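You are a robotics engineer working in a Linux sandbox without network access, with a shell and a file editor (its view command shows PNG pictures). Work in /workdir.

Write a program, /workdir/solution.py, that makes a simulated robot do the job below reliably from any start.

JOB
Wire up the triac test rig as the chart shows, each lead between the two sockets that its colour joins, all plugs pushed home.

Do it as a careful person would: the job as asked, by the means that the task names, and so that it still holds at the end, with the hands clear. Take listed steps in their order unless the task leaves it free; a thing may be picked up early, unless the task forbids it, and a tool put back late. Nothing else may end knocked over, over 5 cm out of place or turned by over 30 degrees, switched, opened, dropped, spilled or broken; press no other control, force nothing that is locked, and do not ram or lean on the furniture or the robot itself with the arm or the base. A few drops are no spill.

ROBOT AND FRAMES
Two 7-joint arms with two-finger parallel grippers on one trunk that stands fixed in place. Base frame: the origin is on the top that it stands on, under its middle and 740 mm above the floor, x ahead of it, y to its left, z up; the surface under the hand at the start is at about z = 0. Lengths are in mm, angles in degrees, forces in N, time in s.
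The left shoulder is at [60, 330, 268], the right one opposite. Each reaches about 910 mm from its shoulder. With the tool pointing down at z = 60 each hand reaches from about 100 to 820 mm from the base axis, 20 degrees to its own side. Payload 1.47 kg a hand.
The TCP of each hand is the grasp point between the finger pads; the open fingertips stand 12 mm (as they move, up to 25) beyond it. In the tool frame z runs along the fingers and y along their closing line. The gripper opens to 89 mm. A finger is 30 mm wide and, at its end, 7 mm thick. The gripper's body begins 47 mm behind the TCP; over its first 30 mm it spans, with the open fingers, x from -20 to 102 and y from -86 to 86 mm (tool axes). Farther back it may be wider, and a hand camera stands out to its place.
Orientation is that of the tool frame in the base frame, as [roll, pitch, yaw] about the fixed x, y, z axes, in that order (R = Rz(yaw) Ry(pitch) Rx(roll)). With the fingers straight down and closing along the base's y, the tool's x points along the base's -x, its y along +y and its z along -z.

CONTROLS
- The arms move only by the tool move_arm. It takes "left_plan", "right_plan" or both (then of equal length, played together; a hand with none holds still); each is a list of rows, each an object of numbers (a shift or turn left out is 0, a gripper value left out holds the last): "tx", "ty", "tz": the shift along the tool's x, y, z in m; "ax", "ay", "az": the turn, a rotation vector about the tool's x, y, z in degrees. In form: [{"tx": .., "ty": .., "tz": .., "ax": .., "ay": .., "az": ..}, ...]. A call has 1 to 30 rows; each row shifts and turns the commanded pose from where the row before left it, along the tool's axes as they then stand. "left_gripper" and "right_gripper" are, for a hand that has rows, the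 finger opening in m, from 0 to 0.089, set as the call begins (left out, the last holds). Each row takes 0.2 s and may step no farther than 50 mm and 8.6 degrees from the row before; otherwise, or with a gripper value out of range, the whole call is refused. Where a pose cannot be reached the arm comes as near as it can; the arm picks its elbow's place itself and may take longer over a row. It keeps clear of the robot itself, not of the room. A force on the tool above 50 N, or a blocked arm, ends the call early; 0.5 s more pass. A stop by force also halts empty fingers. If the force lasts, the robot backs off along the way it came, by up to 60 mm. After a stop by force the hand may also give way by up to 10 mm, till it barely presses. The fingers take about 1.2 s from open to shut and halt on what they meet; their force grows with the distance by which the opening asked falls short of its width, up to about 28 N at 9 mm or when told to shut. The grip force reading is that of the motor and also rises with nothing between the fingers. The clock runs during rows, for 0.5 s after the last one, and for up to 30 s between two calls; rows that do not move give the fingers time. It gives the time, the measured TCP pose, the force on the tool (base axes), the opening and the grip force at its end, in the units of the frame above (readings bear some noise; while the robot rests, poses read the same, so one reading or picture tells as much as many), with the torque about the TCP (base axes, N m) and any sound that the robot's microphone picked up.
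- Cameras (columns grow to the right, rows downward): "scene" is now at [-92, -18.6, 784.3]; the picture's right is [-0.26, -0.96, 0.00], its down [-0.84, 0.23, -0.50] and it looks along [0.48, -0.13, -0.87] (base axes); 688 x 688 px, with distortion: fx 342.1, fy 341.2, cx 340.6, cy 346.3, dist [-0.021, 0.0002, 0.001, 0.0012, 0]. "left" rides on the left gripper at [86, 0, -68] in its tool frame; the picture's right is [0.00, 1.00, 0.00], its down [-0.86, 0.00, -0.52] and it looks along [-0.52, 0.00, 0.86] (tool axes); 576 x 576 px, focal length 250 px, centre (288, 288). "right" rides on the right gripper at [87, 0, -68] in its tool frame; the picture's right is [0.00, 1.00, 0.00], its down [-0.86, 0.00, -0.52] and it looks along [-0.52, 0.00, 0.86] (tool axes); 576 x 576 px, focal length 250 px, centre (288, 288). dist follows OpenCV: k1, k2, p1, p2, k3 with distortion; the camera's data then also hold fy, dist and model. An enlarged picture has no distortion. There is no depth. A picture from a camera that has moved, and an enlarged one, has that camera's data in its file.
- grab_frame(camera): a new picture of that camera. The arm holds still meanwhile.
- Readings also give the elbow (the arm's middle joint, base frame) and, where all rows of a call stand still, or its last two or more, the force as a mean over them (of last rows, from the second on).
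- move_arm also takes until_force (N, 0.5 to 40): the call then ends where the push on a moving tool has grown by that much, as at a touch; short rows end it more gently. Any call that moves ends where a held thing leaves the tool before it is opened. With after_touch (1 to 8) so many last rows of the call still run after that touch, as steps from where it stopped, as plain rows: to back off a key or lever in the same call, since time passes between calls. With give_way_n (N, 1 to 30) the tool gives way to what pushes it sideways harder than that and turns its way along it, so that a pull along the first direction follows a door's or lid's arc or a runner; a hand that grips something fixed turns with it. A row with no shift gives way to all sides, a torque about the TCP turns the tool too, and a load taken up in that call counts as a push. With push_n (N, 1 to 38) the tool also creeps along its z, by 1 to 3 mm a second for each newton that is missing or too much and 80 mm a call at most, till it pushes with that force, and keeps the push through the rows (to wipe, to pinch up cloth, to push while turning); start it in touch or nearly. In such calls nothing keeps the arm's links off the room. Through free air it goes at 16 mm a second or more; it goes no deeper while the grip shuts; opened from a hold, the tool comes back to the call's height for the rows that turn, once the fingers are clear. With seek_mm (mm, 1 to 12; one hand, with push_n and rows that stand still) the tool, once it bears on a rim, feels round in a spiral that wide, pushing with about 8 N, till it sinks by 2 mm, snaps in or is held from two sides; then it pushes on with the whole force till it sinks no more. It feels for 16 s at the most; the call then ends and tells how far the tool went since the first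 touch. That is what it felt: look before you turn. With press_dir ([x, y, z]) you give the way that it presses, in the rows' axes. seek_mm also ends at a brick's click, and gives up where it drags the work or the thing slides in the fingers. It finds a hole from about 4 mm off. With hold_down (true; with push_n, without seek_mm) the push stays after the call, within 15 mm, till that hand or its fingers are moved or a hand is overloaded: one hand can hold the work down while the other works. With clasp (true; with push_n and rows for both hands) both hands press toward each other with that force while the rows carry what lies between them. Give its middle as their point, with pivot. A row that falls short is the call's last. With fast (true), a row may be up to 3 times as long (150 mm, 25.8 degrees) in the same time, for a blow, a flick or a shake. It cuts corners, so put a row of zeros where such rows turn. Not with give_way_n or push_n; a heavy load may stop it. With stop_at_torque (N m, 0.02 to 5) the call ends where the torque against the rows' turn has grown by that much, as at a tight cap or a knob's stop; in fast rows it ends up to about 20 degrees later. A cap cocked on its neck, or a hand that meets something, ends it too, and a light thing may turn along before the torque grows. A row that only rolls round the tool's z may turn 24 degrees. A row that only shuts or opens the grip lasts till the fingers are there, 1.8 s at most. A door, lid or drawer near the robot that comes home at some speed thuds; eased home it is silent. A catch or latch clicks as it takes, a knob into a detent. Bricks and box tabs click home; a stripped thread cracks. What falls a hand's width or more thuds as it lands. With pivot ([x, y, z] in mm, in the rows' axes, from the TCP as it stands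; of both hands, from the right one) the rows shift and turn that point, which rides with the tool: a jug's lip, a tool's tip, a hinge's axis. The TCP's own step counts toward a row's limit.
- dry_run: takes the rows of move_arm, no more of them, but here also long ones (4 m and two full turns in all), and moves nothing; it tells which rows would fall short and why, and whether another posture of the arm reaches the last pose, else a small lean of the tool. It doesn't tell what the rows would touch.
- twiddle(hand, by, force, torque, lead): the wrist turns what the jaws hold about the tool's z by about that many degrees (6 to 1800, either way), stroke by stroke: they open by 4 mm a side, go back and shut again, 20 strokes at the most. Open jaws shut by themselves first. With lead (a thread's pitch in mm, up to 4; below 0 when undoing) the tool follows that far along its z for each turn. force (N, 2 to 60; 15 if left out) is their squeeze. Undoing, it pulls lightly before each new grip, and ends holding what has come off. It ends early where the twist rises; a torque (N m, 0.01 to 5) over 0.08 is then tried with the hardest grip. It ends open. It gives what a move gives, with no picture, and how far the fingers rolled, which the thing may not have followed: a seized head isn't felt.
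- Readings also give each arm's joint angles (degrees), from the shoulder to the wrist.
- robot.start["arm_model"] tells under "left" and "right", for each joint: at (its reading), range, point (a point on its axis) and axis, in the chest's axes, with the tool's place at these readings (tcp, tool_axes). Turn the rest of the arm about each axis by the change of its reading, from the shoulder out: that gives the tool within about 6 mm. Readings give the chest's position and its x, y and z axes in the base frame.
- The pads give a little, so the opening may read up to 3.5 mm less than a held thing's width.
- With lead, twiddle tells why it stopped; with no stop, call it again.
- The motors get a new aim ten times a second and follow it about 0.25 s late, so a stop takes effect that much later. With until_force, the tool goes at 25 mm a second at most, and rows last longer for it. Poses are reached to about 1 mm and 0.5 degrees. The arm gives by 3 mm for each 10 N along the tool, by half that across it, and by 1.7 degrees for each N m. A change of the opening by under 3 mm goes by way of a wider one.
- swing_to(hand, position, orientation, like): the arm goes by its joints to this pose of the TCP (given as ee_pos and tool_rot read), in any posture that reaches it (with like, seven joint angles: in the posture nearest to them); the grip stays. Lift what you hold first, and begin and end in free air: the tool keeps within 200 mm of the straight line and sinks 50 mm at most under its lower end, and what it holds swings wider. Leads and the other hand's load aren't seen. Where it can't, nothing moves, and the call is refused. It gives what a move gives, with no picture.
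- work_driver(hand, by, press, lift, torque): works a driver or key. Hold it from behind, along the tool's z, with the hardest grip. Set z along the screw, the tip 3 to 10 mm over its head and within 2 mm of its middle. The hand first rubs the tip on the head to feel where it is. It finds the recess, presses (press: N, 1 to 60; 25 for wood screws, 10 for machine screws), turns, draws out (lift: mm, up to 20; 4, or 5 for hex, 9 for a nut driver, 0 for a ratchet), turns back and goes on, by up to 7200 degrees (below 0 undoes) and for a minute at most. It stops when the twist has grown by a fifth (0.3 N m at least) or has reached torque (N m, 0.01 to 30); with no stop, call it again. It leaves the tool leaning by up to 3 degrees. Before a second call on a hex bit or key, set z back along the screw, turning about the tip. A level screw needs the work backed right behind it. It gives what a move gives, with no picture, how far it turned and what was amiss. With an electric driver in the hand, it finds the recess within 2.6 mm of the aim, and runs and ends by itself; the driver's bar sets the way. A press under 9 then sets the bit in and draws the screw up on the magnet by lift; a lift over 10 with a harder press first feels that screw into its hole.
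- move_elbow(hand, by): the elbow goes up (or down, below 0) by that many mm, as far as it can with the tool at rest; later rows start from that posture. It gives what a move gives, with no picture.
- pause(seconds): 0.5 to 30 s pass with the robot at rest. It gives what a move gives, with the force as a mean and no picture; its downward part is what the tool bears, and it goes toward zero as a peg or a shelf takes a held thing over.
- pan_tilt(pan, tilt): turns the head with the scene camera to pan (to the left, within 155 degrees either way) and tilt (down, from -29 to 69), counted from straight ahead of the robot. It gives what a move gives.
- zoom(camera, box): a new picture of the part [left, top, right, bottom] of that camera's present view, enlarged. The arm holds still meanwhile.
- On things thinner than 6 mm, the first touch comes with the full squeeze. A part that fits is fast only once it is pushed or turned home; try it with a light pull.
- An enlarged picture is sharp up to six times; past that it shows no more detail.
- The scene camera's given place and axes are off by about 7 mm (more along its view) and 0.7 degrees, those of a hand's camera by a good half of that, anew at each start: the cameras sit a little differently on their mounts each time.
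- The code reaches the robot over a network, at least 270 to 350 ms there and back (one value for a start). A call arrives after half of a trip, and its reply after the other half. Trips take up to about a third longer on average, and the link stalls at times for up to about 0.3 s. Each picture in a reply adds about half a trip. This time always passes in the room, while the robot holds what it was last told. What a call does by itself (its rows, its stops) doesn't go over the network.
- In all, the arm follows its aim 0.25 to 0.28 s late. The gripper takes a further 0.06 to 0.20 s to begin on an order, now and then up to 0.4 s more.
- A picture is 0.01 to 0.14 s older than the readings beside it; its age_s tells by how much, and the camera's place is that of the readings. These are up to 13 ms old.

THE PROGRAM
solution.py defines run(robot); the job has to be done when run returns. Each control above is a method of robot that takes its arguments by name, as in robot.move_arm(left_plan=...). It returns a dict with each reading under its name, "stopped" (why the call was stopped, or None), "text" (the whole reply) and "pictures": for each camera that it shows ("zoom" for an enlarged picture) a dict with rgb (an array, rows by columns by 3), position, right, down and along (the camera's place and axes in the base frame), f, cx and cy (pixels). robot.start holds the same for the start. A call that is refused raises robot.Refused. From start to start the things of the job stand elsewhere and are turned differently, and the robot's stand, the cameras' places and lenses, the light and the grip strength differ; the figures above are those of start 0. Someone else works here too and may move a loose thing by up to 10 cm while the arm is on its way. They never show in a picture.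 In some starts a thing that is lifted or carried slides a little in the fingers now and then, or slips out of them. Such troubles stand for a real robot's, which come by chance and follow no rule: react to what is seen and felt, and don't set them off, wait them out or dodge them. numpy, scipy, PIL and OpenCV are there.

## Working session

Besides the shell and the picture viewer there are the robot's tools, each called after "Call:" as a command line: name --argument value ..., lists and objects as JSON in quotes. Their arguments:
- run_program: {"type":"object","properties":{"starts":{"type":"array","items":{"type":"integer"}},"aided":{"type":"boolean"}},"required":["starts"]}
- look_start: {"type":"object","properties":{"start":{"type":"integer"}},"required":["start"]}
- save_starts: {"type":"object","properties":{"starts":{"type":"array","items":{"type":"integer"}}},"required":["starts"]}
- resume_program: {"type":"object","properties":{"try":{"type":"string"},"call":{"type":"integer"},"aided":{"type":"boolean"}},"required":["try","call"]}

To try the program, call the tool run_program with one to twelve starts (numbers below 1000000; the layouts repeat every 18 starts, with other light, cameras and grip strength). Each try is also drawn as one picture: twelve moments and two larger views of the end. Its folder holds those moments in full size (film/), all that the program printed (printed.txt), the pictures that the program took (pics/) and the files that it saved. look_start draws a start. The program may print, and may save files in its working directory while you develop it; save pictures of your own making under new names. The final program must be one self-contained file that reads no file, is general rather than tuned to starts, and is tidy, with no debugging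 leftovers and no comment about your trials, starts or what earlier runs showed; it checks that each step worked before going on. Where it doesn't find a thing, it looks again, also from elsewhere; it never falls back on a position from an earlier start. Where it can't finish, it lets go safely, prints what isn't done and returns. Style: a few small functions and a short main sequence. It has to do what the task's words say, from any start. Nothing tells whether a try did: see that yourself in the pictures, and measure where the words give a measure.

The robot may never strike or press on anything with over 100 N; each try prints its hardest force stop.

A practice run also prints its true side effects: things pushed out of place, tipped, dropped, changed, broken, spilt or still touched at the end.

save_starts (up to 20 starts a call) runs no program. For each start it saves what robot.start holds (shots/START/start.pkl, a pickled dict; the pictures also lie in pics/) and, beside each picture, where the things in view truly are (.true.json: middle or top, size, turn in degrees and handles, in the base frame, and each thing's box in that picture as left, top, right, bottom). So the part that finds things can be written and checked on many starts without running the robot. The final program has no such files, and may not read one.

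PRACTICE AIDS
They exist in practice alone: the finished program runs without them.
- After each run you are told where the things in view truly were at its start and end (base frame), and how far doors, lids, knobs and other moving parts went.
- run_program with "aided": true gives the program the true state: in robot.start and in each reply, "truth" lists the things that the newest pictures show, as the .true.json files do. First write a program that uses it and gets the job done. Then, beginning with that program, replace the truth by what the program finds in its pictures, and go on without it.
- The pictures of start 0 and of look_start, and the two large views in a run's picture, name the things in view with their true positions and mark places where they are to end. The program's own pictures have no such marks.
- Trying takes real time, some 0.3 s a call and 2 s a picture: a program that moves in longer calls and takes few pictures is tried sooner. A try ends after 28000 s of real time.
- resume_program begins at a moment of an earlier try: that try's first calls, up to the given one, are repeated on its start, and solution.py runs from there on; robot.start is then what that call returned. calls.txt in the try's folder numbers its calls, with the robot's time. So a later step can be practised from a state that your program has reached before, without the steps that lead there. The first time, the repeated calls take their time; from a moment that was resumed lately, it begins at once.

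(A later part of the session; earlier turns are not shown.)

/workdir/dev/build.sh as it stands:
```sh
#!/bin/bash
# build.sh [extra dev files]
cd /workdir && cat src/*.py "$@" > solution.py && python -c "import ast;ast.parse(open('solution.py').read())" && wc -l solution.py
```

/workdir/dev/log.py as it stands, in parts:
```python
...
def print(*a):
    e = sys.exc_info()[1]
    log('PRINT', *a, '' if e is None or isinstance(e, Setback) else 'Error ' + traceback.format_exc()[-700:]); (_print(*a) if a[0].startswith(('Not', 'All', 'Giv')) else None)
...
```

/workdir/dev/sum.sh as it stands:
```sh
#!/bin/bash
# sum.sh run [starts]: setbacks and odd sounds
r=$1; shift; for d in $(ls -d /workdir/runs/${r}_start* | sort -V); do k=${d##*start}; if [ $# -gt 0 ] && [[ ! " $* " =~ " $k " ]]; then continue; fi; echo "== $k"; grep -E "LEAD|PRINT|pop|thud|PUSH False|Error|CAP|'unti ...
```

Call:
run_program --starts '[90,91,95,101,105,106]' --aided true

```text
start 90: the program ran to its end; ended at 1381 s after 578 calls; force stops 0; side effects: none; picture: runs/031_start90/film.png
truly, at the start (base frame, mm): black lead middle [484.0, 129.0, 3.0]; black plug middle [386.0, 146.0, 6.0], turned -89.0 degrees; black plug middle [386.0, 108.0, 6.0], turned -89.0 degrees; blue lead middle [303.0, 0.0, 3.0]; blue plug middle [205.0, 19.0, 6.0], turned -90.0 degrees; blue plug middle [205.0, -19.0, 6.0], turned -90.0 degrees; green lead middle [405.0, 26.0, 3.0]; green plug middle [308.0, 50.0, 6.0], turned -93.0 degrees; green plug middle [307.0, 12.0, 6.0], turned -93.0 degrees; red lead middle [291.0, -301.0, 3.0]; red plug middle [193.0, -276.0, 6.0], turned -89.0 degrees; red plug middle [194.0, -314.0, 6.0], turned -89.0 degrees; yellow lead middle [351.0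, -400.0, 4.0]; yellow plug middle [251.0, -392.0, 6.0], turned -85.0 degrees; yellow plug middle [258.0, -430.0, 6.0], turned -84.0 degrees; purple lead middle [346.0, -447.0, 4.0]
truly, at the end (base frame, mm): black lead middle [337.0, -120.0, 96.0]; black plug middle [345.0, -213.0, 58.0], turned 15.0 degrees; black plug middle [408.0, -56.0, 58.0], turned 174.0 degrees; blue lead middle [291.0, -92.0, 71.0]; blue plug middle [339.0, -137.0, 58.0], turned 16.0 degrees; blue plug middle [334.0, -61.0, 58.0], turned 174.0 degrees; green lead middle [312.0, -132.0, 146.0]; green plug middle [342.0, -175.0, 60.0], turned 20.0 degrees; green plug middle [337.0, -99.0, 58.0], turned 174.0 degrees; red lead middle [461.0, -144.0, 71.0]; red plug middle [411.0, -93.0, 58.0], turned -165.0 degrees; red plug middle [420.0, -207.0, 58.0], turned -6.0 degrees; yellow lead middle [377.0, -190.0, 71.0]; yellow plug middle [423.0, -245.0, 58.0], turned -2.0 degrees; yellow plug middle [414.0, -131.0, 58.0], turned -167.0 degrees; purple lead middle [377.0, -219.0, 150.0]
All leads are plugged in.

start 91: the program ran to its end; ended at 1278 s after 569 calls; force stops 0; side effects: none; picture: runs/031_start91/film.png
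truly, at the start (base frame, mm): black lead middle [358.0, 200.0, 3.0]; black plug middle [270.0, 245.0, 6.0], turned -106.0 degrees; black plug middle [259.0, 209.0, 6.0], turned -106.0 degrees; blue lead middle [456.0, 103.0, 3.0]; blue plug middle [359.0, 115.0, 6.0], turned -86.0 degrees; blue plug middle [362.0, 77.0, 6.0], turned -86.0 degrees; green lead middle [244.0, -112.0, 3.0]; green plug middle [173.0, -42.0, 6.0], turned -124.0 degrees; green plug middle [152.0, -74.0, 6.0], turned -124.0 degrees; red lead middle [357.0, -234.0, 3.0]; red plug middle [260.0, -254.0, 6.0], turned -67.0 degrees; red plug middle [274.0, -289.0, 6.0], turned -67.0 degrees; yellow lead middle [252.0, -310.0, 3.0]; yellow plug middle [153.0, -292.0, 6.0], turned -69.0 degrees; yellow plug middle [166.0, -327.0, 6.0], turned -69.0 degrees; purple lead middle [363.0, -373.0, 3.0]
truly, at the end (base frame, mm): black lead middle [322.0, -62.0, 108.0]; black plug middle [319.0, -154.0, 58.0], turned 9.0 degrees; black plug middle [401.0, -5.0, 58.0], turned 167.0 degrees; blue lead middle [284.0, -30.0, 76.0]; blue plug middle [322.0, -78.0, 58.0], turned 10.0 degrees; blue plug middle [326.0, -2.0, 58.0], turned -104.0 degrees; green lead middle [294.0, -88.0, 88.0]; green plug middle [321.0, -116.0, 58.0], turned 98.0 degrees; green plug middle [324.0, -40.0, 58.0], turned -103.0 degrees; red lead middle [445.0, -89.0, 82.0]; red plug middle [399.0, -43.0, 58.0], turned -83.0 degrees; red plug middle [394.0, -157.0, 58.0], turned -13.0 degrees; yellow lead middle [442.0, -140.0, 79.0]; yellow plug middle [397.0, -81.0, 58.0], turned -172.0 degrees; yellow plug middle [393.0, -195.0, 58.0], turned -13.0 degrees; purple lead middle [321.0, -125.0, 119.0]
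All leads are plugged in.

start 95: the program ran to its end; ended at 1578 s after 704 calls; force stops 0; side effects: none; picture: runs/031_start95/film.png
truly, at the start (base frame, mm): black lead middle [385.0, 132.0, 3.0]; black plug middle [310.0, 197.0, 6.0], turned -120.0 degrees; black plug middle [291.0, 164.0, 6.0], turned -120.0 degrees; blue lead middle [256.0, -16.0, 3.0]; blue plug middle [164.0, 16.0, 6.0], turned -104.0 degrees; blue plug middle [155.0, -21.0, 6.0], turned -104.0 degrees; green lead middle [467.0, 71.0, 3.0]; green plug middle [371.0, 44.0, 6.0], turned -63.0 degrees; green plug middle [388.0, 10.0, 6.0], turned -63.0 degrees; red lead middle [261.0, -190.0, 3.0]; red plug middle [167.0, -222.0, 6.0], turned -60.0 degrees; red plug middle [186.0, -255.0, 6.0], turned -60.0 degrees; yellow lead middle [296.0, -379.0, 3.0]; yellow plug middle [196.0, -377.0, 6.0], turned -80.0 degrees; yellow plug middle [203.0, -415.0, 6.0], turned -80.0 degrees; purple lead middle [318.0, -495.0, 3.0]
truly, at the end (base frame, mm): black lead middle [340.0, -121.0, 116.0]; black plug middle [343.0, -214.0, 58.0], turned 13.0 degrees; black plug middle [411.0, -58.0, 58.0], turned 172.0 degrees; blue lead middle [294.0, -95.0, 71.0]; blue plug middle [340.0, -137.0, 58.0], turned 14.0 degrees; blue plug middle [336.0, -62.0, 58.0], turned 172.0 degrees; green lead middle [291.0, -132.0, 123.0]; green plug middle [341.0, -176.0, 58.0], turned 104.0 degrees; green plug middle [338.0, -99.0, 58.0], turned 172.0 degrees; red lead middle [460.0, -146.0, 79.0]; red plug middle [413.0, -96.0, 58.0], turned -147.0 degrees; red plug middle [418.0, -210.0, 58.0], turned -27.0 degrees; yellow lead middle [464.0, -187.0, 79.0]; yellow plug middle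 [415.0, -134.0, 58.0], turned -167.0 degrees; yellow plug middle [420.0, -248.0, 58.0], turned -8.0 degrees; purple lead middle [343.0, -182.0, 116.0]
All leads are plugged in.

start 101: the program ran to its end; ended at 1564 s after 719 calls; force stops 0; side effects: none; picture: runs/031_start101/film.png
truly, at the start (base frame, mm): black lead middle [243.0, 96.0, 3.0]; black plug middle [145.0, 112.0, 6.0], turned -88.0 degrees; black plug middle [146.0, 74.0, 6.0], turned -88.0 degrees; blue lead middle [388.0, 144.0, 3.0]; blue plug middle [293.0, 171.0, 6.0], turned -95.0 degrees; blue plug middle [289.0, 133.0, 6.0], turned -95.0 degrees; green lead middle [269.0, 43.0, 3.0]; green plug middle [181.0, 19.0, 6.0], turned -78.0 degrees; green plug middle [188.0, -18.0, 6.0], turned -78.0 degrees; red lead middle [251.0, -252.0, 3.0]; red plug middle [176.0, -183.0, 6.0], turned -110.0 degrees; red plug middle [164.0, -219.0, 6.0], turned -110.0 degrees; yellow lead middle [288.0, -349.0, 4.0]; yellow plug middle [208.0, -289.0, 6.0], turned -114.0 degrees; yellow plug middle [191.0, -325.0, 6.0], turned -117.0 degrees; purple lead middle [313.0, -354.0, 4.0]
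truly, at the end (base frame, mm): black lead middle [303.0, -70.0, 107.0]; black plug middle [302.0, -162.0, 58.0], turned 8.0 degrees; black plug middle [382.0, -13.0, 58.0], turned 167.0 degrees; blue lead middle [254.0, -44.0, 63.0]; blue plug middle [304.0, -86.0, 58.0], turned 10.0 degrees; blue plug middle [307.0, -10.0, 58.0], turned 166.0 degrees; green lead middle [256.0, -87.0, 100.0]; green plug middle [303.0, -124.0, 61.0], turned 17.0 degrees; green plug middle [305.0, -48.0, 58.0], turned 157.0 degrees; red lead middle [359.0, -119.0, 77.0]; red plug middle [377.0, -164.0, 58.0], turned -101.0 degrees; red plug middle [380.0, -50.0, 58.0], turned -173.0 degrees; yellow lead middle [336.0, -148.0, 73.0]; yellow plug middle [376.0, -202.0, 58.0], turned -11.0 degrees; yellow plug middle [379.0, -88.0, 58.0], turned -174.0 degrees; purple lead middle [352.0, -192.0, 139.0]
All leads are plugged in.

start 105: the program ran to its end; ended at 2602 s after 860 calls; force stops 0; side effects: rig blue lead b is still touched; picture: runs/031_start105/film.png
truly, at the start (base frame, mm): black lead middle [416.0, 56.0, 3.0]; black plug middle [322.0, 88.0, 6.0], turned -98.0 degrees; black plug middle [317.0, 50.0, 6.0], turned -98.0 degrees; blue lead middle [311.0, 32.0, 5.0]; blue plug middle [217.0, 58.0, 6.0], turned -97.0 degrees; blue plug middle [212.0, 20.0, 6.0], turned -97.0 degrees; green lead middle [350.0, -17.0, 3.0]; green plug middle [262.0, -62.0, 6.0], turned -52.0 degrees; green plug middle [285.0, -92.0, 6.0], turned -52.0 degrees; red lead middle [252.0, -317.0, 3.0]; red plug middle [163.0, -363.0, 6.0], turned -51.0 degrees; yellow lead middle [230.0, -421.0, 3.0]; purple lead middle [219.0, -609.0, 3.0]; purple plug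 middle [118.0, -605.0, 6.0], turned -107.0 degrees; wiring chart middle [600.0, -247.0, 133.0], turned -93.0 degrees; triac test rig middle [365.0, -259.0, 30.0], turned -94.0 degrees
truly, at the end (base frame, mm): black lead middle [416.0, 56.0, 3.0]; black plug middle [322.0, 88.0, 6.0], turned -98.0 degrees; black plug middle [317.0, 50.0, 6.0], turned -98.0 degrees; blue lead middle [413.0, -9.0, 380.0]; blue plug middle [428.0, -26.0, 210.0], turned -46.0 degrees; blue plug middle [416.0, 44.0, 502.0], turned -110.0 degrees; green lead middle [350.0, -17.0, 3.0]; green plug middle [262.0, -63.0, 6.0], turned -52.0 degrees; green plug middle [285.0, -92.0, 6.0], turned -52.0 degrees; red lead middle [258.0, -353.0, 4.0]; red plug middle [310.0, -453.0, 8.0], turned 22.0 degrees; yellow lead middle [230.0, -421.0, 3.0]; purple lead middle [219.0, -609.0, 3.0]; wiring chart middle [600.0, -247.0, 133.0], turned -93.0 degrees; triac test rig middle [365.0, -259.0, 30.0], turned -94.0 degrees; black knob middle [275.0, 170.0, 9.0], turned -90.0 degrees
^^^^^^^^^^^^^^
<run_path>.Cap: time cap

start 106: the program ran to its end; ended at 1258 s after 554 calls; force stops 0; side effects: none; picture: runs/031_start106/film.png
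truly, at the start (base frame, mm): black lead middle [295.0, 162.0, 3.0]; black plug middle [201.0, 192.0, 6.0], turned -98.0 degrees; black plug middle [194.0, 155.0, 6.0], turned -95.0 degrees; blue lead middle [368.0, 147.0, 4.0]; blue plug middle [270.0, 174.0, 6.0], turned -97.0 degrees; blue plug middle [273.0, 134.0, 6.0], turned -95.0 degrees; green lead middle [458.0, 73.0, 3.0]; green plug middle [362.0, 85.0, 6.0], turned -87.0 degrees; green plug middle [364.0, 47.0, 6.0], turned -87.0 degrees; red lead middle [312.0, -248.0, 3.0]; red plug middle [211.0, -249.0, 6.0], turned -71.0 degrees; red plug middle [223.0, -285.0, 6.0], turned -71.0 degrees; yellow lead middle [471.0, -311.0, 3.0]; yellow plug middle [371.0, -314.0, 6.0], turned -77.0 degrees; yellow plug middle [380.0, -351.0, 6.0], turned -77.0 degrees; purple lead middle [268.0, -394.0, 3.0]
truly, at the end (base frame, mm): black lead middle [344.0, -68.0, 97.0]; black plug middle [345.0, -160.0, 58.0], turned 9.0 degrees; black plug middle [422.0, -9.0, 58.0], turned 169.0 degrees; blue lead middle [301.0, -36.0, 71.0]; blue plug middle [346.0, -84.0, 58.0], turned 11.0 degrees; blue plug middle [347.0, -8.0, 58.0], turned 168.0 degrees; green lead middle [400.0, -86.0, 99.0]; green plug middle [347.0, -46.0, 58.0], turned 170.0 degrees; green plug middle [345.0, -122.0, 58.0], turned 9.0 degrees; red lead middle [466.0, -101.0, 71.0]; red plug middle [421.0, -47.0, 58.0], turned -170.0 degrees; red plug middle [420.0, -161.0, 58.0], turned -12.0 degrees; yellow lead middle [469.0, -141.0, 82.0]; yellow plug middle [421.0, -85.0, 58.0], turned -170.0 degrees; yellow plug middle [419.0, -199.0, 58.0], turned -11.0 degrees; purple lead middle [416.0, -192.0, 111.0]
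All leads are plugged in.
```

```bash
cd /workdir; dev/sum.sh 031; for s in 90 101; do echo ==== $s; sed -n '/LEAD green/,/DONE green/p' runs/031_start$s/log.txt | sed -n '/PLUGIN/,$p' | cut -c1-260; grep CHECK runs/031_start$s/log.txt; done
```

```text
== 90
42 RED; 125 YELLOW; 211 BLUE; 295 GREEN; 379 BLACK; 465 PURPLE; 491 no plug is seen hanging.; 562 @rise x2; 578 PRINT All leads are plugged in.
== 91
42 RED; 126 YELLOW; 223 BLUE; 307 GREEN; 389 BLACK; 473 PURPLE; 569 PRINT All leads are plugged in.
== 95
46 RED; 173 PUSH False [ 0.4 -0.5 32.5] F [ 0. -1. 0.1] open 12.1; 173 DRAWOUT; 190 a plug does not go home.; 242 YELLOW; 326 BLUE; 410 GREEN; 428 refused x11; 508 BLACK; 592 PURPLE; 621 the plug is not seen to hang still.; 704 PRINT All leads are plugged in.
== 101
42 RED; 129 YELLOW; 215 BLUE; 299 GREEN; 316 the fingers met something on their way to the plug.; 384 @plug_in {'until_force': 6} row 4 (right hand): the arm was blocked [] ('l',; 384 DRAWOUT; 400 the hands meet something on their way down.; 443 BLACK; 527 PURPLE; 546 the fingers closed on nothing, or on more than the plug.; 602 the plug does not sit square in the fingers.; 618 the plug is not seen to hang still.; 700 @rise x3; 719 PRINT All leads are plugged in.
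== 105
39 RED; 56 @hoist thud; 56 the lead is caught or has slipped.; 74 the fingers closed on nothing, or on more than the plug. x6; 184 PUTASIDE; 186 RED; 202 the fingers closed on nothing, or on more than the plug. x7; 333 PUTASIDE; 335 YELLOW; 351 the fingers closed on nothing, or on more than the plug. x7; 482 PUTASIDE; 484 YELLOW; 500 the fingers closed on nothing, or on more than the plug. x7; 631 PUTASIDE; 633 BLUE; 669 the plug does not sit square in the fingers. x7; 802 PUTASIDE; 811 BLUE; 848 the plug does not sit square in the fingers.; 860 CAP
== 106
42 RED; 124 YELLOW; 207 BLUE; 291 GREEN; 373 BLACK; 456 PURPLE; 554 PRINT All leads are plugged in.
==== 90
[353 818]  PLUGIN
[353 818]   seats 0.8s bow 0 ['[335. -98.  62.] h84', '[ 341. -174.   62.] h284']
[359 837]   INHAND over left err [ 1.2  0.4 -0.2] tilt 0/0 yaw 85/85 open 12.0 25.6 F [-0.6  0.1 -0.2]
[361 840]     @touch_down move_ {'until_force': 3} row 5 (left hand): the force on the too [] ('l', array([329., -90., 100.]), array([-0.2, -0.6,  0.8]))
[362 842]     touch [0. 7. 0.] pin out by -1.0
[363 843]     @push_home move_ {'until_force': 3} row 3 (left hand): the force on the too [] ('l', array([335., -91., 100.]), array([-0.1, -1. ,  1. ]))
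[364 847]     @_pr move_ {'push_n': 9, 'seek_mm': 8} row 2 (left hand): it sank and bears ag ['touch: [0.0, -0.1, -5.1]'] ('l', array([337., -92.,  89.]), array([ 0. , -0.6,  1.4]))
[365 848]     press 9 from [-0.8 -0.2 15.8] by [  1.7  -1.2 -10.8] F [ 0.4 -0.9  0.3]
[366 850]     @_pr move_ {'push_n': 22, 'give_way_n': 2}  ['heard: snap']
[367 852]     press 22 from [ 1.2 -1.3  4.9] by [ 0.3  0.2 -5.1] F [-0.6  0.1  0.9]
[367 852]   PUSH True [ 1.5 -1.2 -0.1] F [-0.6  0.1  0.9] open 12.0
[369 853]   INHAND over right err [ 1.5 -0.4 -0.7] tilt 0/1 yaw 14/14 open 12.3 24.8 F [-1.1 -0.9  0.7]
[371 856]     @touch_down move_ {'until_force': 3} row 5 (right hand): the force on the to [] ('r', array([ 349., -179.,   99.]), array([-0.2, -1.3,  1. ]))
[372 858]     touch [0. 7. 0.] pin out by -1.8
[373 860]     @push_home move_ {'until_force': 3} row 4 (right hand): the force on the to [] ('r', array([ 344., -181.,   95.]), array([ 2.1, -0.3, -1.3]))
[374 862]     @_pr move_ {'push_n': 22, 'give_way_n': 2}  ['heard: snap']
[375 863]     press 22 from [ 1.4 -0.1 11.7] by [  1.1  -0.6 -11.3] F [ 0.8 -0.3  1.3]
[375 863]   PUSH True [ 2.1 -0.3  0.6] F [ 0.8 -0.3  1.3] open 12.3
[379 881]  DONE green 8 8
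[578 1381] CHECK 12 red 1.00|0.0 red 1.00|0.0 yel 1.00|0.0 yel 0.85|0.0 gre 1.00|0.0 gre 1.00|2.0 blu 1.00|0.0 blu 1.00|0.0 pur 1.00|None pur 1.00|None bla 1.00|0.0 bla 1.00|0.0
==== 101
[380 847]  PLUGIN
[381 849]   seats 1.1s bow 0 ['[306. -48.  62.] h78', '[ 303. -124.   62.] h278']
[384 858]     @plug_in move_ {'until_force': 6} row 4 (right hand): the arm was blocked [] ('l', array([306.,   6., 271.]), array([ 0.7,  0.2, -0.1])) ('r', array([ 301., -179.,  276.]), array([-0.1,  0. , -0.2]))
[384 858]   DRAWOUT
[389 861]   PULLUP left
[394 867]   PULLUP right
[400 879] PRINT The green lead: the hands meet something on their way down. 
[400 879]  PLUGIN
[401 881]    swivel right [-18.  -2.  13.  -2.  11.  11. -10.] [ 0.3 -0.4  0.2]
[401 881]   seats 0.9s bow 0 ['[306. -48.  62.] h68', '[ 303. -124.   62.] h288']
[407 896]   INHAND over left err [ 2.7 -0.3 -1. ] tilt 0/0 yaw 68/69 open 12.2 27.7 F [-1.1 -0.1 -0.2]
[409 899]     @touch_down move_ {'until_force': 3} row 5 (left hand): the force on the too [] ('l', array([302., -38.,  98.]), array([ 0.5, -0.4,  0.5]))
[410 901]     touch [0. 7. 0.] pin out by -2.6
[411 902]     @push_home move_ {'until_force': 3} row 4 (left hand): the force on the too [] ('l', array([309., -41.,  97.]), array([-0.1, -1.1,  1. ]))
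[412 905]     @_pr move_ {'push_n': 9, 'seek_mm': 8} row 2 (left hand): it sank and bears ag ['touch: [0.0, 0.0, -5.3]'] ('l', array([308., -42.,  88.]), array([ 0.5, -1.3,  0.1]))
[413 906]     press 9 from [ 0.1 -0.6 14.3] by [-0.3 -0.3 -9.4] F [0.  0.9 0.8]
[414 909]     @_pr move_ {'push_n': 22, 'give_way_n': 2}  ['heard: snap']
[415 910]     press 22 from [-0.2 -1.1  4.9] by [ 0.1  0.1 -5.2] F [-0.5 -0.7  0.3]
[415 910]   PUSH True [-0.1 -1.  -0.3] F [-0.5 -0.7  0.3] open 12.2
[417 911]   INHAND over right err [ 1.2 -0.3  1.6] tilt 0/1 yaw 18/18 open 12.1 27.7 F [-0.5 -0.2 -0.3]
[419 914]     @touch_down move_ {'until_force': 3} row 5 (right hand): the force on the to [] ('r', array([ 312., -128.,  100.]), array([-0.1, -0.4,  1.1]))
[420 916]     touch [0. 7. 0.] pin out by -1.4
[421 917]     @push_home move_ {'until_force': 3} row 3 (right hand): the force on the to [] ('r', array([ 305., -130.,  100.]), array([ 0. , -0.8,  0.7]))
[422 921]     @_pr move_ {'push_n': 9, 'seek_mm': 8} row 2 (right hand): it sank and bears a ['touch: [0.9, -1.8, -10.0]'] ('r', array([ 306., -132.,   89.]), array([-0.6,  0. ,  0.3]))
[423 922]     press 9 from [-0.3 -0.1 15.7] by [  1.4  -2.  -10.7] F [ 0.4  0.5 -0.6]
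[425 925]     press 22 from [ 1.  -2.1  5. ] by [-0.1 -0.4 -3.1] F [-0.3 -0.2  1.2]
[425 925]   PULLUP right
[432 934]     @touch_down move_ {'until_force': 3} row 4 (right hand): the force on the to [] ('r', array([ 292., -134.,  100.]), array([ 1. , -0.8,  1.1]))
[434 939]     touch [ -0. -13.  -0.] pin out by -0.0
[435 940]     @push_home move_ {'until_force': 3} row 3 (right hand): the force on the to [] ('r', array([ 306., -132.,   99.]), array([-0.3, -1.4,  0.5]))
[436 944]     @_pr move_ {'push_n': 9, 'seek_mm': 8} row 2 (right hand): it sank and bears a ['touch: [0.0, -1.7, -9.8]'] ('r', array([ 306., -133.,   89.]), array([ 0. , -0.3,  1.3]))
[437 945]     press 9 from [ 0.4 -1.  14.7] by [ -0.2  -1.2 -10. ] F [-0.1  0.4  0.4]
[438 947]     @_pr move_ {'push_n': 22, 'give_way_n': 2}  ['heard: snap']
[439 948]     press 22 from [ 0.4 -2.3  4.7] by [ 0.4 -0.3 -4.4] F [0.1 0.3 1.1]
[439 948]   PUSH True [ 0.6 -2.4  0.3] F [0.1 0.3 1.1] open 12.1
[443 966]  DONE green 8 8
[719 1564] CHECK 12 red 1.00|0.0 red 1.00|0.0 yel 1.00|0.0 yel 1.00|0.0 gre 0.96|0.0 gre 0.69|3.0 blu 1.00|0.0 blu 1.00|0.0 pur 1.00|None pur 1.00|None bla 1.00|0.0 bla 1.00|0.0
```

```bash
cd /workdir; sed -n '/LEAD red/,/PUTASIDE/p' runs/031_start105/log.txt | head -50 | cut -c1-260; ls runs/031_start90 | tr '\n' ' ' | cut -c1-3000; cat dev/h.py dev/v.py
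```

```text
[39 78] LEAD red []
[41 85]   glance [ 165.8 -359.7    0. ]
[47 98]   plug red [ 168. -360.    6.] h218 crowd 0.00 exp 0.44 ['0044', '0047'] err [-1.6  0.5  0. ] tilt 90/90 yaw 38/39
[47 98]   plug red [ 191. -390.    6.] h218 crowd 0.00 exp 0.36 ['0044', '0047'] err [-0.7  0.8  0. ] tilt 90/90 yaw 38/39
[50 113]   PICK 6.2s right 56 ('[ 168. -360.    6.] h218', 'toolz', [0.66, 0.24, -0.71], 'shift 0 open 34', 'q', array([ 36., -10.,   0., 157., -15.,  77., 168.]))
[55 120]   gripped 12.7 27.9 F [1.7 0.9 0.5] match [0.97] moved [-1.  -0.5  0. ] err [ 1.9 -1.6  0. ] tilt 90/91 yaw 38/56
[55 120]  CATCH left
[56 127]     @hoist move_ {'until_force': 20} row 5 (right hand): the held thing left ['heard: thud'] ('r', array([ 177., -348.,  164.]), array([-0.1,  0.7,  1.2]))
[56 127] PRINT The red lead: the lead is caught or has slipped. 
[60 138]   glance [ 166.8 -360.2    0. ]
[66 151]   plug red [ 191. -390.    6.] h218 crowd 0.00 exp 1.00 ['0063', '0066'] err [-0.8  0.7  0. ] tilt 90/90 yaw 38/39
[66 151]   plug red [ 309. -450.    6.] h292 crowd 0.00 exp 1.00 ['0063', '0066'] err [ 0.7  0.1 -2. ] tilt 90/90 yaw 22/22
[66 151]   heap red [ 241. -341.    6.] h108 crowd 0.20 exp 1.00 ['0063', '0066'] no truth
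[66 151]   settle none red [ 244. -361.    6.] h120 ['0063', '0066']
[69 165]   PICK 0.3s right 56 ('[ 309. -450.    6.] h292', 'toolz', [0.0, 0.0, -1.0], 'shift -9 open 26', 'q', array([-22., -31.,  -3., 165.,  -2.,  46.,  45.]))
[74 177]   gripped 0.0 0.2 F [0.1 0.  0.7] match [0.94] moved [-1.7  0.   0. ] err [ 0.  -1.5 -2. ] tilt 90/90 yaw 23/22
[74 177] PRINT The red lead: the fingers closed on nothing, or on more than the plug. 
[81 208]   glance [ 190.3 -389.2    0. ]
[87 220]   plug red [ 192. -390.    6.] h218 crowd 0.00 exp 1.00 ['0084', '0087'] err [-0.9  1.1  0. ] tilt 90/90 yaw 38/39
[87 220]   heap red [ 242. -343.    6.] h108 crowd 0.23 exp 1.00 ['0084', '0087'] no truth
[87 220]   settle none red [ 245. -361.    6.] h120 ['0084', '0087']
[90 237]   PICK 3.5s right 27 ('[ 192. -390.    6.] h218', 'toolz', [0.4, -0.14, -0.91], 'shift -9 open 31', 'q', array([-45., -36.,  45., 161.,  13.,  70., 143.]))
[95 249]   gripped 0.0 0.1 F [-1.2 -0.8 -0.1] match [0.97] moved [-1.1  0.1  0. ] err [-0.2  0.4  0. ] tilt 90/90 yaw 38/39
[95 249] PRINT The red lead: the fingers closed on nothing, or on more than the plug. 
[102 279]   glance [ 191.3 -389.7    0. ]
[108 292]   plug red [ 191. -390.    6.] h219 crowd 0.00 exp 1.00 ['0105', '0108'] err [-1.   0.9  0. ] tilt 90/90 yaw 39/39
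[108 292]   heap red [ 242. -342.    6.] h108 crowd 0.22 exp 0.99 ['0105', '0108'] no truth
[108 292]   settle none red [ 245. -360.    6.] h120 ['0105', '0108']
[111 310]   PICK 4.2s right 27 ('[ 191. -390.    6.] h219', 'toolz', [0.58, -0.41, -0.71], 'shift 8 open 46', 'q', array([-105.,  -26.,   97.,  141.,   12.,   80.,  152.]))
[116 321]   gripped 0.0 0.0 F [ 0.8 -1.  -0.3] match [0.97] moved [-0.4 -0.1  0. ] err [-0.6  0.7  0. ] tilt 90/90 yaw 39/39
[116 321] PRINT The red lead: the fingers closed on nothing, or on more than the plug. 
[123 351]   glance [ 190.8 -388.7    0. ]
[129 364]   plug red [ 192. -390.    6.] h219 crowd 0.00 exp 1.00 ['0126', '0129'] err [-1.   1.3  0. ] tilt 90/90 yaw 39/39
[129 364]   heap red [ 243. -344.    6.] h108 crowd 0.27 exp 1.00 ['0126', '0129'] no truth
[132 378]   PICK 2.1s right 27 ('[ 192. -390.    6.] h219', 'toolz', [0.4, -0.14, -0.91], 'shift -9 open 31', 'q', array([-46., -36.,  45., 161.,  14.,  70., 143.]))
[137 390]   gripped 0.0 0.0 F [ 0.6 -0.7 -0.6] match [0.97] moved [-1.2  0.1  0. ] err [-0.2  0.4  0. ] tilt 90/90 yaw 38/39
[137 390] PRINT The red lead: the fingers closed on nothing, or on more than the plug. 
[144 420]   glance [ 190.3 -390.7    0. ]
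[150 432]   plug red [ 192. -390.    6.] h219 crowd 0.00 exp 0.99 ['0147', '0150'] err [-1.  1.  0.] tilt 90/90 yaw 39/39
[150 432]   heap red [ 242. -343.    6.] h108 crowd 0.24 exp 0.99 ['0147', '0150'] no truth
[150 432]   settle none red [ 245. -361.    6.] h120 ['0147', '0150']
[153 452]   PICK 7.0s right 27 ('[ 192. -390.    6.] h219', 'toolz', [0.35, -0.24, -0.91], 'shift 0 open 40', 'q', array([-46., -30.,  37., 160.,  10.,  70., 154.]))
[158 464]   gripped 0.0 0.0 F [-0.1  0.4 -0.2] match [0.97] moved [-0.6  0.   0. ] err [-0.5  0.6  0. ] tilt 90/90 yaw 38/39
[158 464] PRINT The red lead: the fingers closed on nothing, or on more than the plug. 
[165 494]   glance [ 189.8 -389.7    0. ]
[171 507]   plug red [ 192. -390.    6.] h218 crowd 0.00 exp 1.00 ['0168', '0171'] err [-1.1  1.1  0. ] tilt 90/90 yaw 38/39
[171 507]   heap red [ 242. -342.    6.] h264 crowd 0.33 exp 1.00 ['0168', '0171'] no truth
[171 507]   heap red [ 246. -362.    6.] h120 crowd 0.47 exp 1.00 ['0168', '0171'] no truth
[174 525]   PICK 5.2s right 27 ('[ 192. -390.    6.] h218', 'toolz', [0.35, -0.24, -0.91], 'shift 8 open 46', 'q', array([-54., -36.,  44., 161.,  15.,  71., 148.]))
[179 537]   gripped 0.0 0.0 F [-0.4  0.2 -0.6] match [0.97] moved [-0.7 -0.2  0. ] err [-0.4  0.8  0. ] tilt 90/90 yaw 38/39
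calls.txt film film.png h0004_x.png h0042_x.png h0044_x.png h0101_spread.png h0103_over.png h0128_x.png h0185_spread.png h0187_over.png h0214_x.png h0271_spread.png h0273_over.png h0298_x.png h0355_spread.png h0357_over.png h0382_x.png h0439_spread.png h0441_over.png h0468_x.png h0537_spread.png h0539_over.png h0570_check.png log.txt pics printed.txt solution.py state_0042_survey.pkl state_0125_lead.pkl state_0211_lead.pkl state_0295_lead.pkl state_0379_lead.pkl state_0465_lead.pkl state_0567_lead.pkl v0007.pkl v0007.png v0010.pkl v0010.png v0013.pkl v0013.png v0016.pkl v0016.png v0019.pkl v0019.png v0022.pkl v0022.png v0025.pkl v0025.png v0029.pkl v0029.png v0032.pkl v0032.png v0035.pkl v0035.png v0038.pkl v0038.png v0041.pkl v0041.png v0047.pkl v0047.png v0050.pkl v0050.png v0055.pkl v0055.png v0064.pkl v0064.png v0067.pkl v0067.png v0070.pkl v0070.png v0073.pkl v0073.png v0076.pkl v0076.png v0085.pkl v0085.png v0088.pkl v0088.png v0091.pkl v0091.png v0094.pkl v0094.png v0097.pkl v0097.png v0105.pkl v0105.png v0113.pkl v0113.png v0131.pkl v0131.png v0134.pkl v0134.png v0139.pkl v0139.png v0148.pkl v0148.png v0151.pkl v0151.png v0154.pkl v0154.png v0157.pkl v0157.png v0160.pkl v0160.png v0169.pkl v0169.png v0172.pkl v0172.png v0175.pkl v0175.png v0178.pkl v0178.png v0181.pkl v0181.png v0189.pkl v0189.png v0199.pkl v0199.png v0217.pkl v0217.png v0220.pkl v0220.png v0225.pkl v0225.png v0234.pkl v0234.png v0237.pkl v0237.png v0240.pkl v0240.png v0243.pkl v0243.png v0246.pkl v0246.png v0255.pkl v0255.png v0258.pkl v0258.png v0261.pkl v0261.png v0264.pkl v0264.png v0267.pkl v0267.png v0275.pkl v0275.png v0283.pkl v0283.png v0301.pkl v0301.png v0304.pkl v0304.png v0309.pkl v0309.png v0318.pkl v0318.png v0321.pkl v0321.png v0324.pkl v0324.png v0327.pkl v0327.png v0330.pkl v0330.png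 v0339.pkl v0339.png v0342.pkl v0342.png v0345.pkl v0345.png v0348.pkl v0348.png v0351.pkl v0351.png v0359.pkl v0359.png v0369.pkl v0369.png v0385.pkl v0385.png v0388.pkl v0388.png v0393.pkl v0393.png v0402.pkl v0402.png v0405.pkl v0405.png v0408.pkl v0408.png v0411.pkl v0411.png v0414.pkl v0414.png v0423.pkl v0423.png v0426.pkl v0426.png v0429.pkl v0429.png v0432.pkl v0432.png v0435.pkl v0435.png v0443.pkl v0443.png v0453.pkl v0453.png v0471.pkl v0471.png v0474.pkl v0474.png v0479.pkl v0479.png v0488.pkl v0488.png v0491.pkl v0491.png v0498.pkl v0498.png v0501.pkl v0501.png v0504.pkl v0504.png v0507.pkl v0507.png v0510.pkl v0510.png v0521.pkl v0521.png v0524.pkl v0524.png v0527.pkl v0527.png v0530.pkl v0530.png v0533.pkl v0533.png v0541.pkl v0541.png v0551.pkl v0551.png v0573.pkl v0573.png v0577.pkl v0577.png 
# h.py run cols size start:callno ... (head pictures; callno 'e' = last)
import sys,cv2,numpy as np,glob,os
run=sys.argv[1]; cols=int(sys.argv[2]); size=int(sys.argv[3]); ims=[]
if os.path.exists('/tmp/a.png'): os.remove('/tmp/a.png')
for t in sys.argv[4:]:
    k,t=t.split(':'); fs=sorted(glob.glob(f'/workdir/runs/{run}_start{k}/h[0-9]*.png'))
    sel=[fs[-1]] if t=='e' else [f for f in fs if t in f.split('/')[-1]] if not t.isdigit() else [next((f for f in fs if int(f.split('/')[-1][1:5])>=int(t)),fs[-1])]
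    for f in sel:
        im=cv2.imread(f); n=im.shape[0]; im=cv2.resize(im[n//8:-n//8,n//8:-n//8],(size,size),interpolation=cv2.INTER_AREA); im=cv2.convertScaleAbs(im,alpha=1.3); cv2.putText(im,k+':'+f.split('/')[-1][1:-4],(4,18),0,.6,(0,0,255),2); ims.append(im)
while len(ims)%cols: ims.append(ims[0]*0)
cv2.imwrite('/tmp/a.png',np.vstack([np.hstack(ims[i:i+cols]) for i in range(0,len(ims),cols)]))
import sys,cv2,numpy as np,glob,os
run=sys.argv[1]; cols=int(sys.argv[2]); size=int(sys.argv[3]); ims=[]
if os.path.exists('/tmp/a.png'): os.remove('/tmp/a.png')
for t in sys.argv[4:]:
    r=run
    if ':' in t: r,t=t.split(':'); r=run.split('_')[0]+'_start'+r
    fs=sorted(glob.glob(f'/workdir/runs/{r}/v[0-9]*.png')); f=next((f for f in fs if int(f[-8:-4])>=int(t)),fs[-1])
    im=cv2.resize(cv2.imread(f),(size,size),interpolation=cv2.INTER_AREA); cv2.putText(im,r.split('t')[-1]+':'+str(int(f[-8:-4])),(4,18),0,.6,(0,0,255),2); ims.append(im)
while len(ims)%cols: ims.append(ims[0]*0)
cv2.imwrite('/tmp/a.png',np.vstack([np.hstack(ims[i:i+cols]) for i in range(0,len(ims),cols)]))
```

```bash
cd /workdir; python dev/v.py 031_start105 4 400 50 53 58 63 66 71 73 76 84 87 93 95; sed -n 48,78p runs/031_start105/calls.txt | cut -c1-250
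```

```text
48 108.5 s move_arm
49 111.0 s swing_to
50 112.8 s move_arm
51 113.9 s move_arm
52 114.2 s zoom
53 116.7 s move_arm
54 118.7 s move_arm
55 120.5 s move_arm
56 127.1 s move_arm
57 128.4 s move_arm
58 134.3 s move_arm
59 137.6 s swing_to
60 138.0 s zoom
61 142.7 s swing_to
62 143.7 s move_arm
63 144.1 s zoom
64 149.5 s swing_to
65 150.6 s move_arm
66 150.9 s zoom
67 160.9 s move_arm
68 163.3 s swing_to
69 165.2 s move_arm
70 166.2 s move_arm
71 166.6 s zoom
72 168.9 s move_arm
73 170.9 s move_arm
74 176.8 s move_arm
75 177.8 s move_arm
76 183.7 s move_arm
77 190.6 s move_arm
78 197.5 s move_arm
```

View /tmp/a.png

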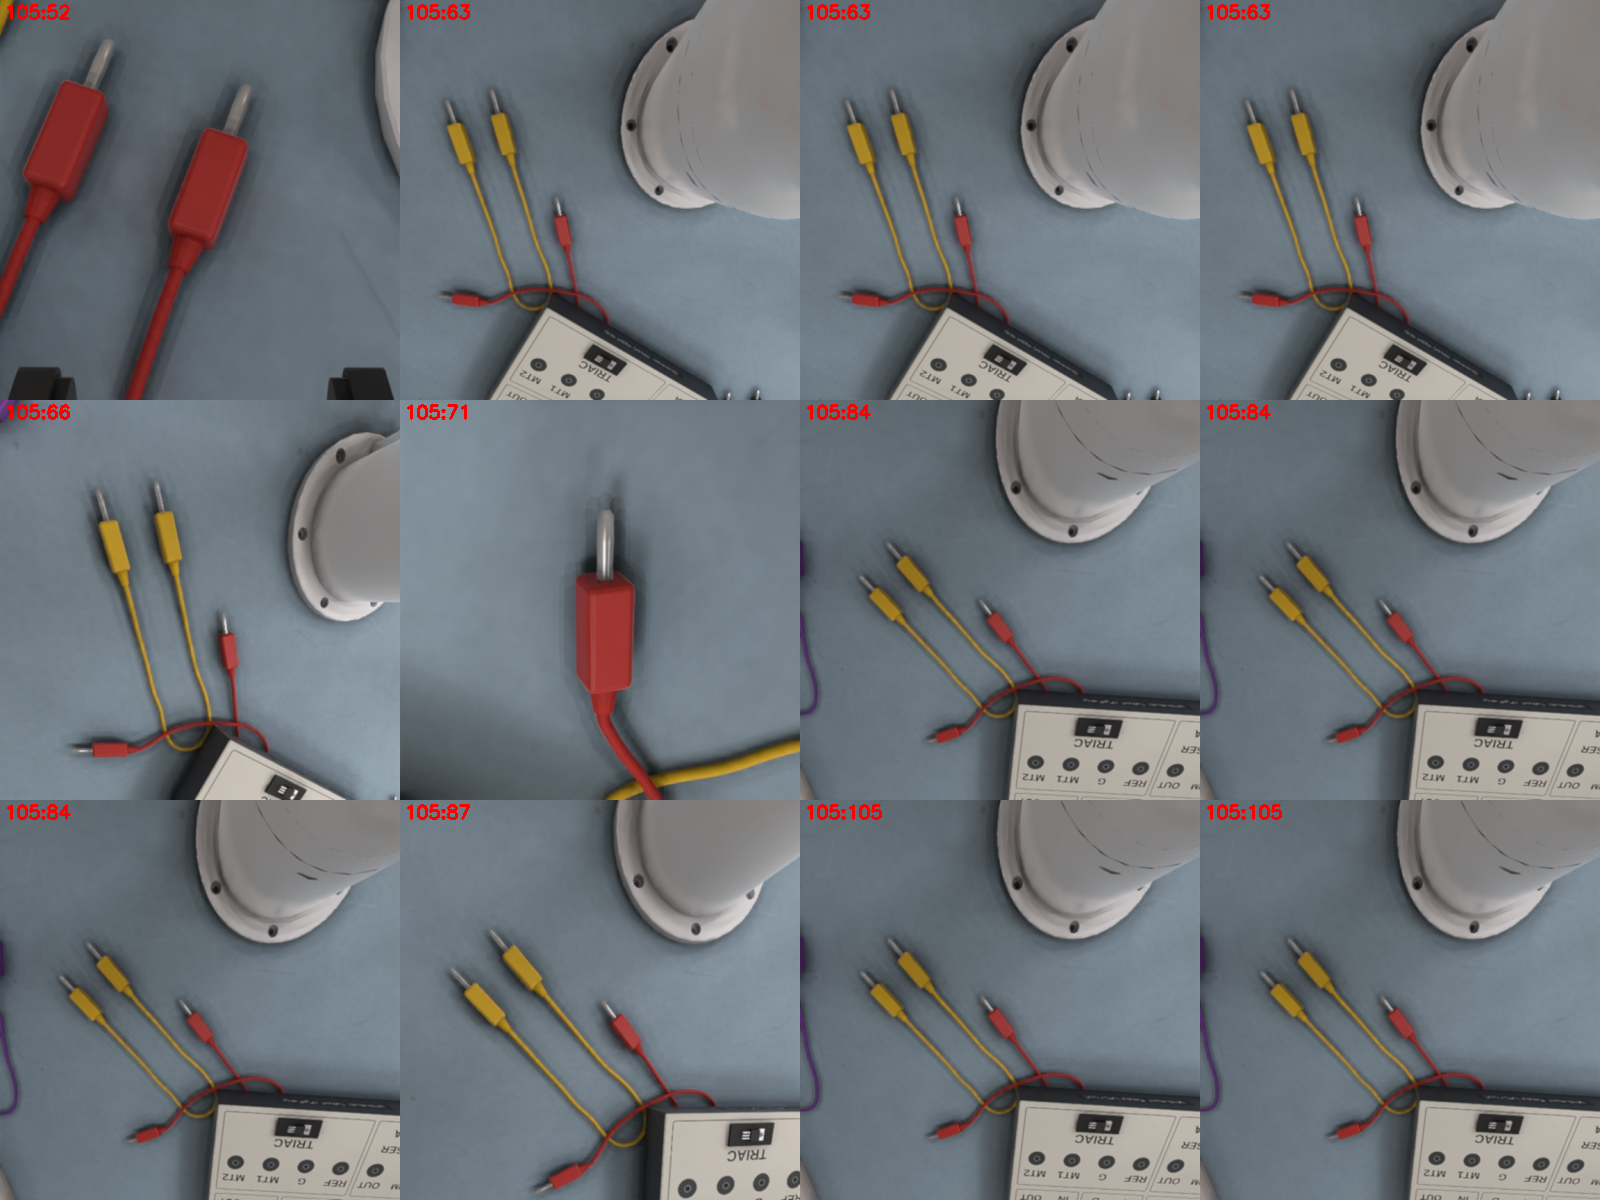

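```bash
cd /workdir; cat > /tmp/x.py <<'EOF'

def run(robot):
    def show(tag, r):
        print('==', tag, r['text'][:900].replace('\n', ' | '))
    show('start', robot.start)
    import cv2
    for k, g in enumerate((0.026, 0.0, 0.06, 0.026)):
        r = robot.move_arm(right_plan=[{}], right_gripper=g); print(g, r['time_s'], r['right_opening'], r['right_gripper_force'], r['stopped'])
        r = robot.move_arm(right_plan=[{}] * 5); print('  ', r['time_s'], r['right_opening'], r['right_gripper_force'], r['stopped'])
        p = robot.grab_frame(camera='right')['pictures']['right']; cv2.imwrite('g%d.png' % k, p['rgb'][..., ::-1])
EOF
dev/build.sh /tmp/x.py; grep -c . runs/031_start105/calls.txt; ls runs/031_start105/film
```

```text
1589 solution.py
860
00_0s.png
01_59s.png
02_117s.png
03_233s.png
04_384s.png
05_612s.png
06_893s.png
07_1111s.png
08_1371s.png
09_1786s.png
10_2204s.png
11_2602s.png
```

Call:
resume_program --try "031_start105" --call 73 --aided true

```text
start 105: the program ran to its end; ended at 190 s after 12 calls; force stops 0; side effects: none; picture: runs/032_start105/film.png
truly, at the start (base frame, mm): black lead middle [416.0, 56.0, 3.0]; black plug middle [322.0, 88.0, 6.0], turned -98.0 degrees; black plug middle [317.0, 50.0, 6.0], turned -98.0 degrees; blue lead middle [311.0, 32.0, 5.0]; blue plug middle [217.0, 58.0, 6.0], turned -97.0 degrees; blue plug middle [212.0, 20.0, 6.0], turned -97.0 degrees; green lead middle [350.0, -17.0, 3.0]; green plug middle [262.0, -62.0, 6.0], turned -52.0 degrees; green plug middle [285.0, -92.0, 6.0], turned -52.0 degrees; red lead middle [252.0, -317.0, 3.0]; red plug middle [163.0, -363.0, 6.0], turned -51.0 degrees; yellow lead middle [230.0, -421.0, 3.0]; purple lead middle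 [219.0, -609.0, 3.0]; purple plug middle [118.0, -605.0, 6.0], turned -107.0 degrees; wiring chart middle [600.0, -247.0, 133.0], turned -93.0 degrees; triac test rig middle [365.0, -259.0, 30.0], turned -94.0 degrees
truly, at the end (base frame, mm): black lead middle [416.0, 56.0, 3.0]; black plug middle [322.0, 88.0, 6.0], turned -98.0 degrees; black plug middle [317.0, 50.0, 6.0], turned -98.0 degrees; blue lead middle [311.0, 32.0, 5.0]; blue plug middle [217.0, 58.0, 6.0], turned -97.0 degrees; blue plug middle [212.0, 20.0, 6.0], turned -97.0 degrees; green lead middle [350.0, -17.0, 3.0]; green plug middle [262.0, -62.0, 6.0], turned -52.0 degrees; green plug middle [285.0, -92.0, 6.0], turned -51.0 degrees; red lead middle [242.0, -101.0, 9.0]; red plug middle [366.0, -89.0, 6.0], turned -21.0 degrees; red plug middle [242.0, -219.0, 6.0], turned 46.0 degrees; yellow lead middle [230.0, -421.0, 3.0]; yellow plug middle [143.0, -470.0, 6.0], turned -50.0 degrees; yellow plug middle [168.0, -499.0, 6.0], turned -51.0 degrees; triac test rig middle [365.0, -259.0, 30.0], turned -94.0 degrees
== start time_s: 174.1 | left_ee_pos: [369.2, 303.1, 472.1] | left_tool_rot: [179.8, -0.1, -155.1] | left_wrist_force: [0.0, 0.0, -1.2] | left_ft_torque: [-0.02, 0.0, 0.0] | left_opening: 35.3 | left_gripper_force: 0.0 | left_joint angles: [5.3, -24.9, -0.1, 100.0, -0.2, 105.1, -150.0] | left_elbow: [-17.5, 337.1, 556.8] | right_ee_pos: [302.5, -440.8, 28.0] | right_tool_rot: [179.9, 0.1, -67.3] | right_wrist_force: [0.3, 0.0, 0.6] | right_ft_torque: [-0.03, 0.02, 0.05] | right_opening: 25.8 | right_gripper_force: 0.1 | right_joint angles: [-22.1, -11.3, -2.9, 169.9, -1.6, 21.5, 43.8] | right_elbow: [53.2, -330.0, 566.7] | right joints allow a turn about the tool's z of: [140.0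, -260.0] | chest position: [0.0, -0.1, 267.9] | chest axes: [[1.0, 0.0, 0.0], [0.0, 1.0, 0.0], [0.0, 0.0, 1.0]] | head pan, tilt: [-30.3, 62.2]
0.026 175.3 25.8 0.0 None
   177.1 25.8 0.1 None
0.0 179.2 0.4 22.1 None
   181.0 0.4 22.0 None
0.06 183.4 59.5 0.1 None
   185.3 59.5 0.1 None
0.026 187.5 25.6 0.0 None
   189.4 25.6 0.1 None
```

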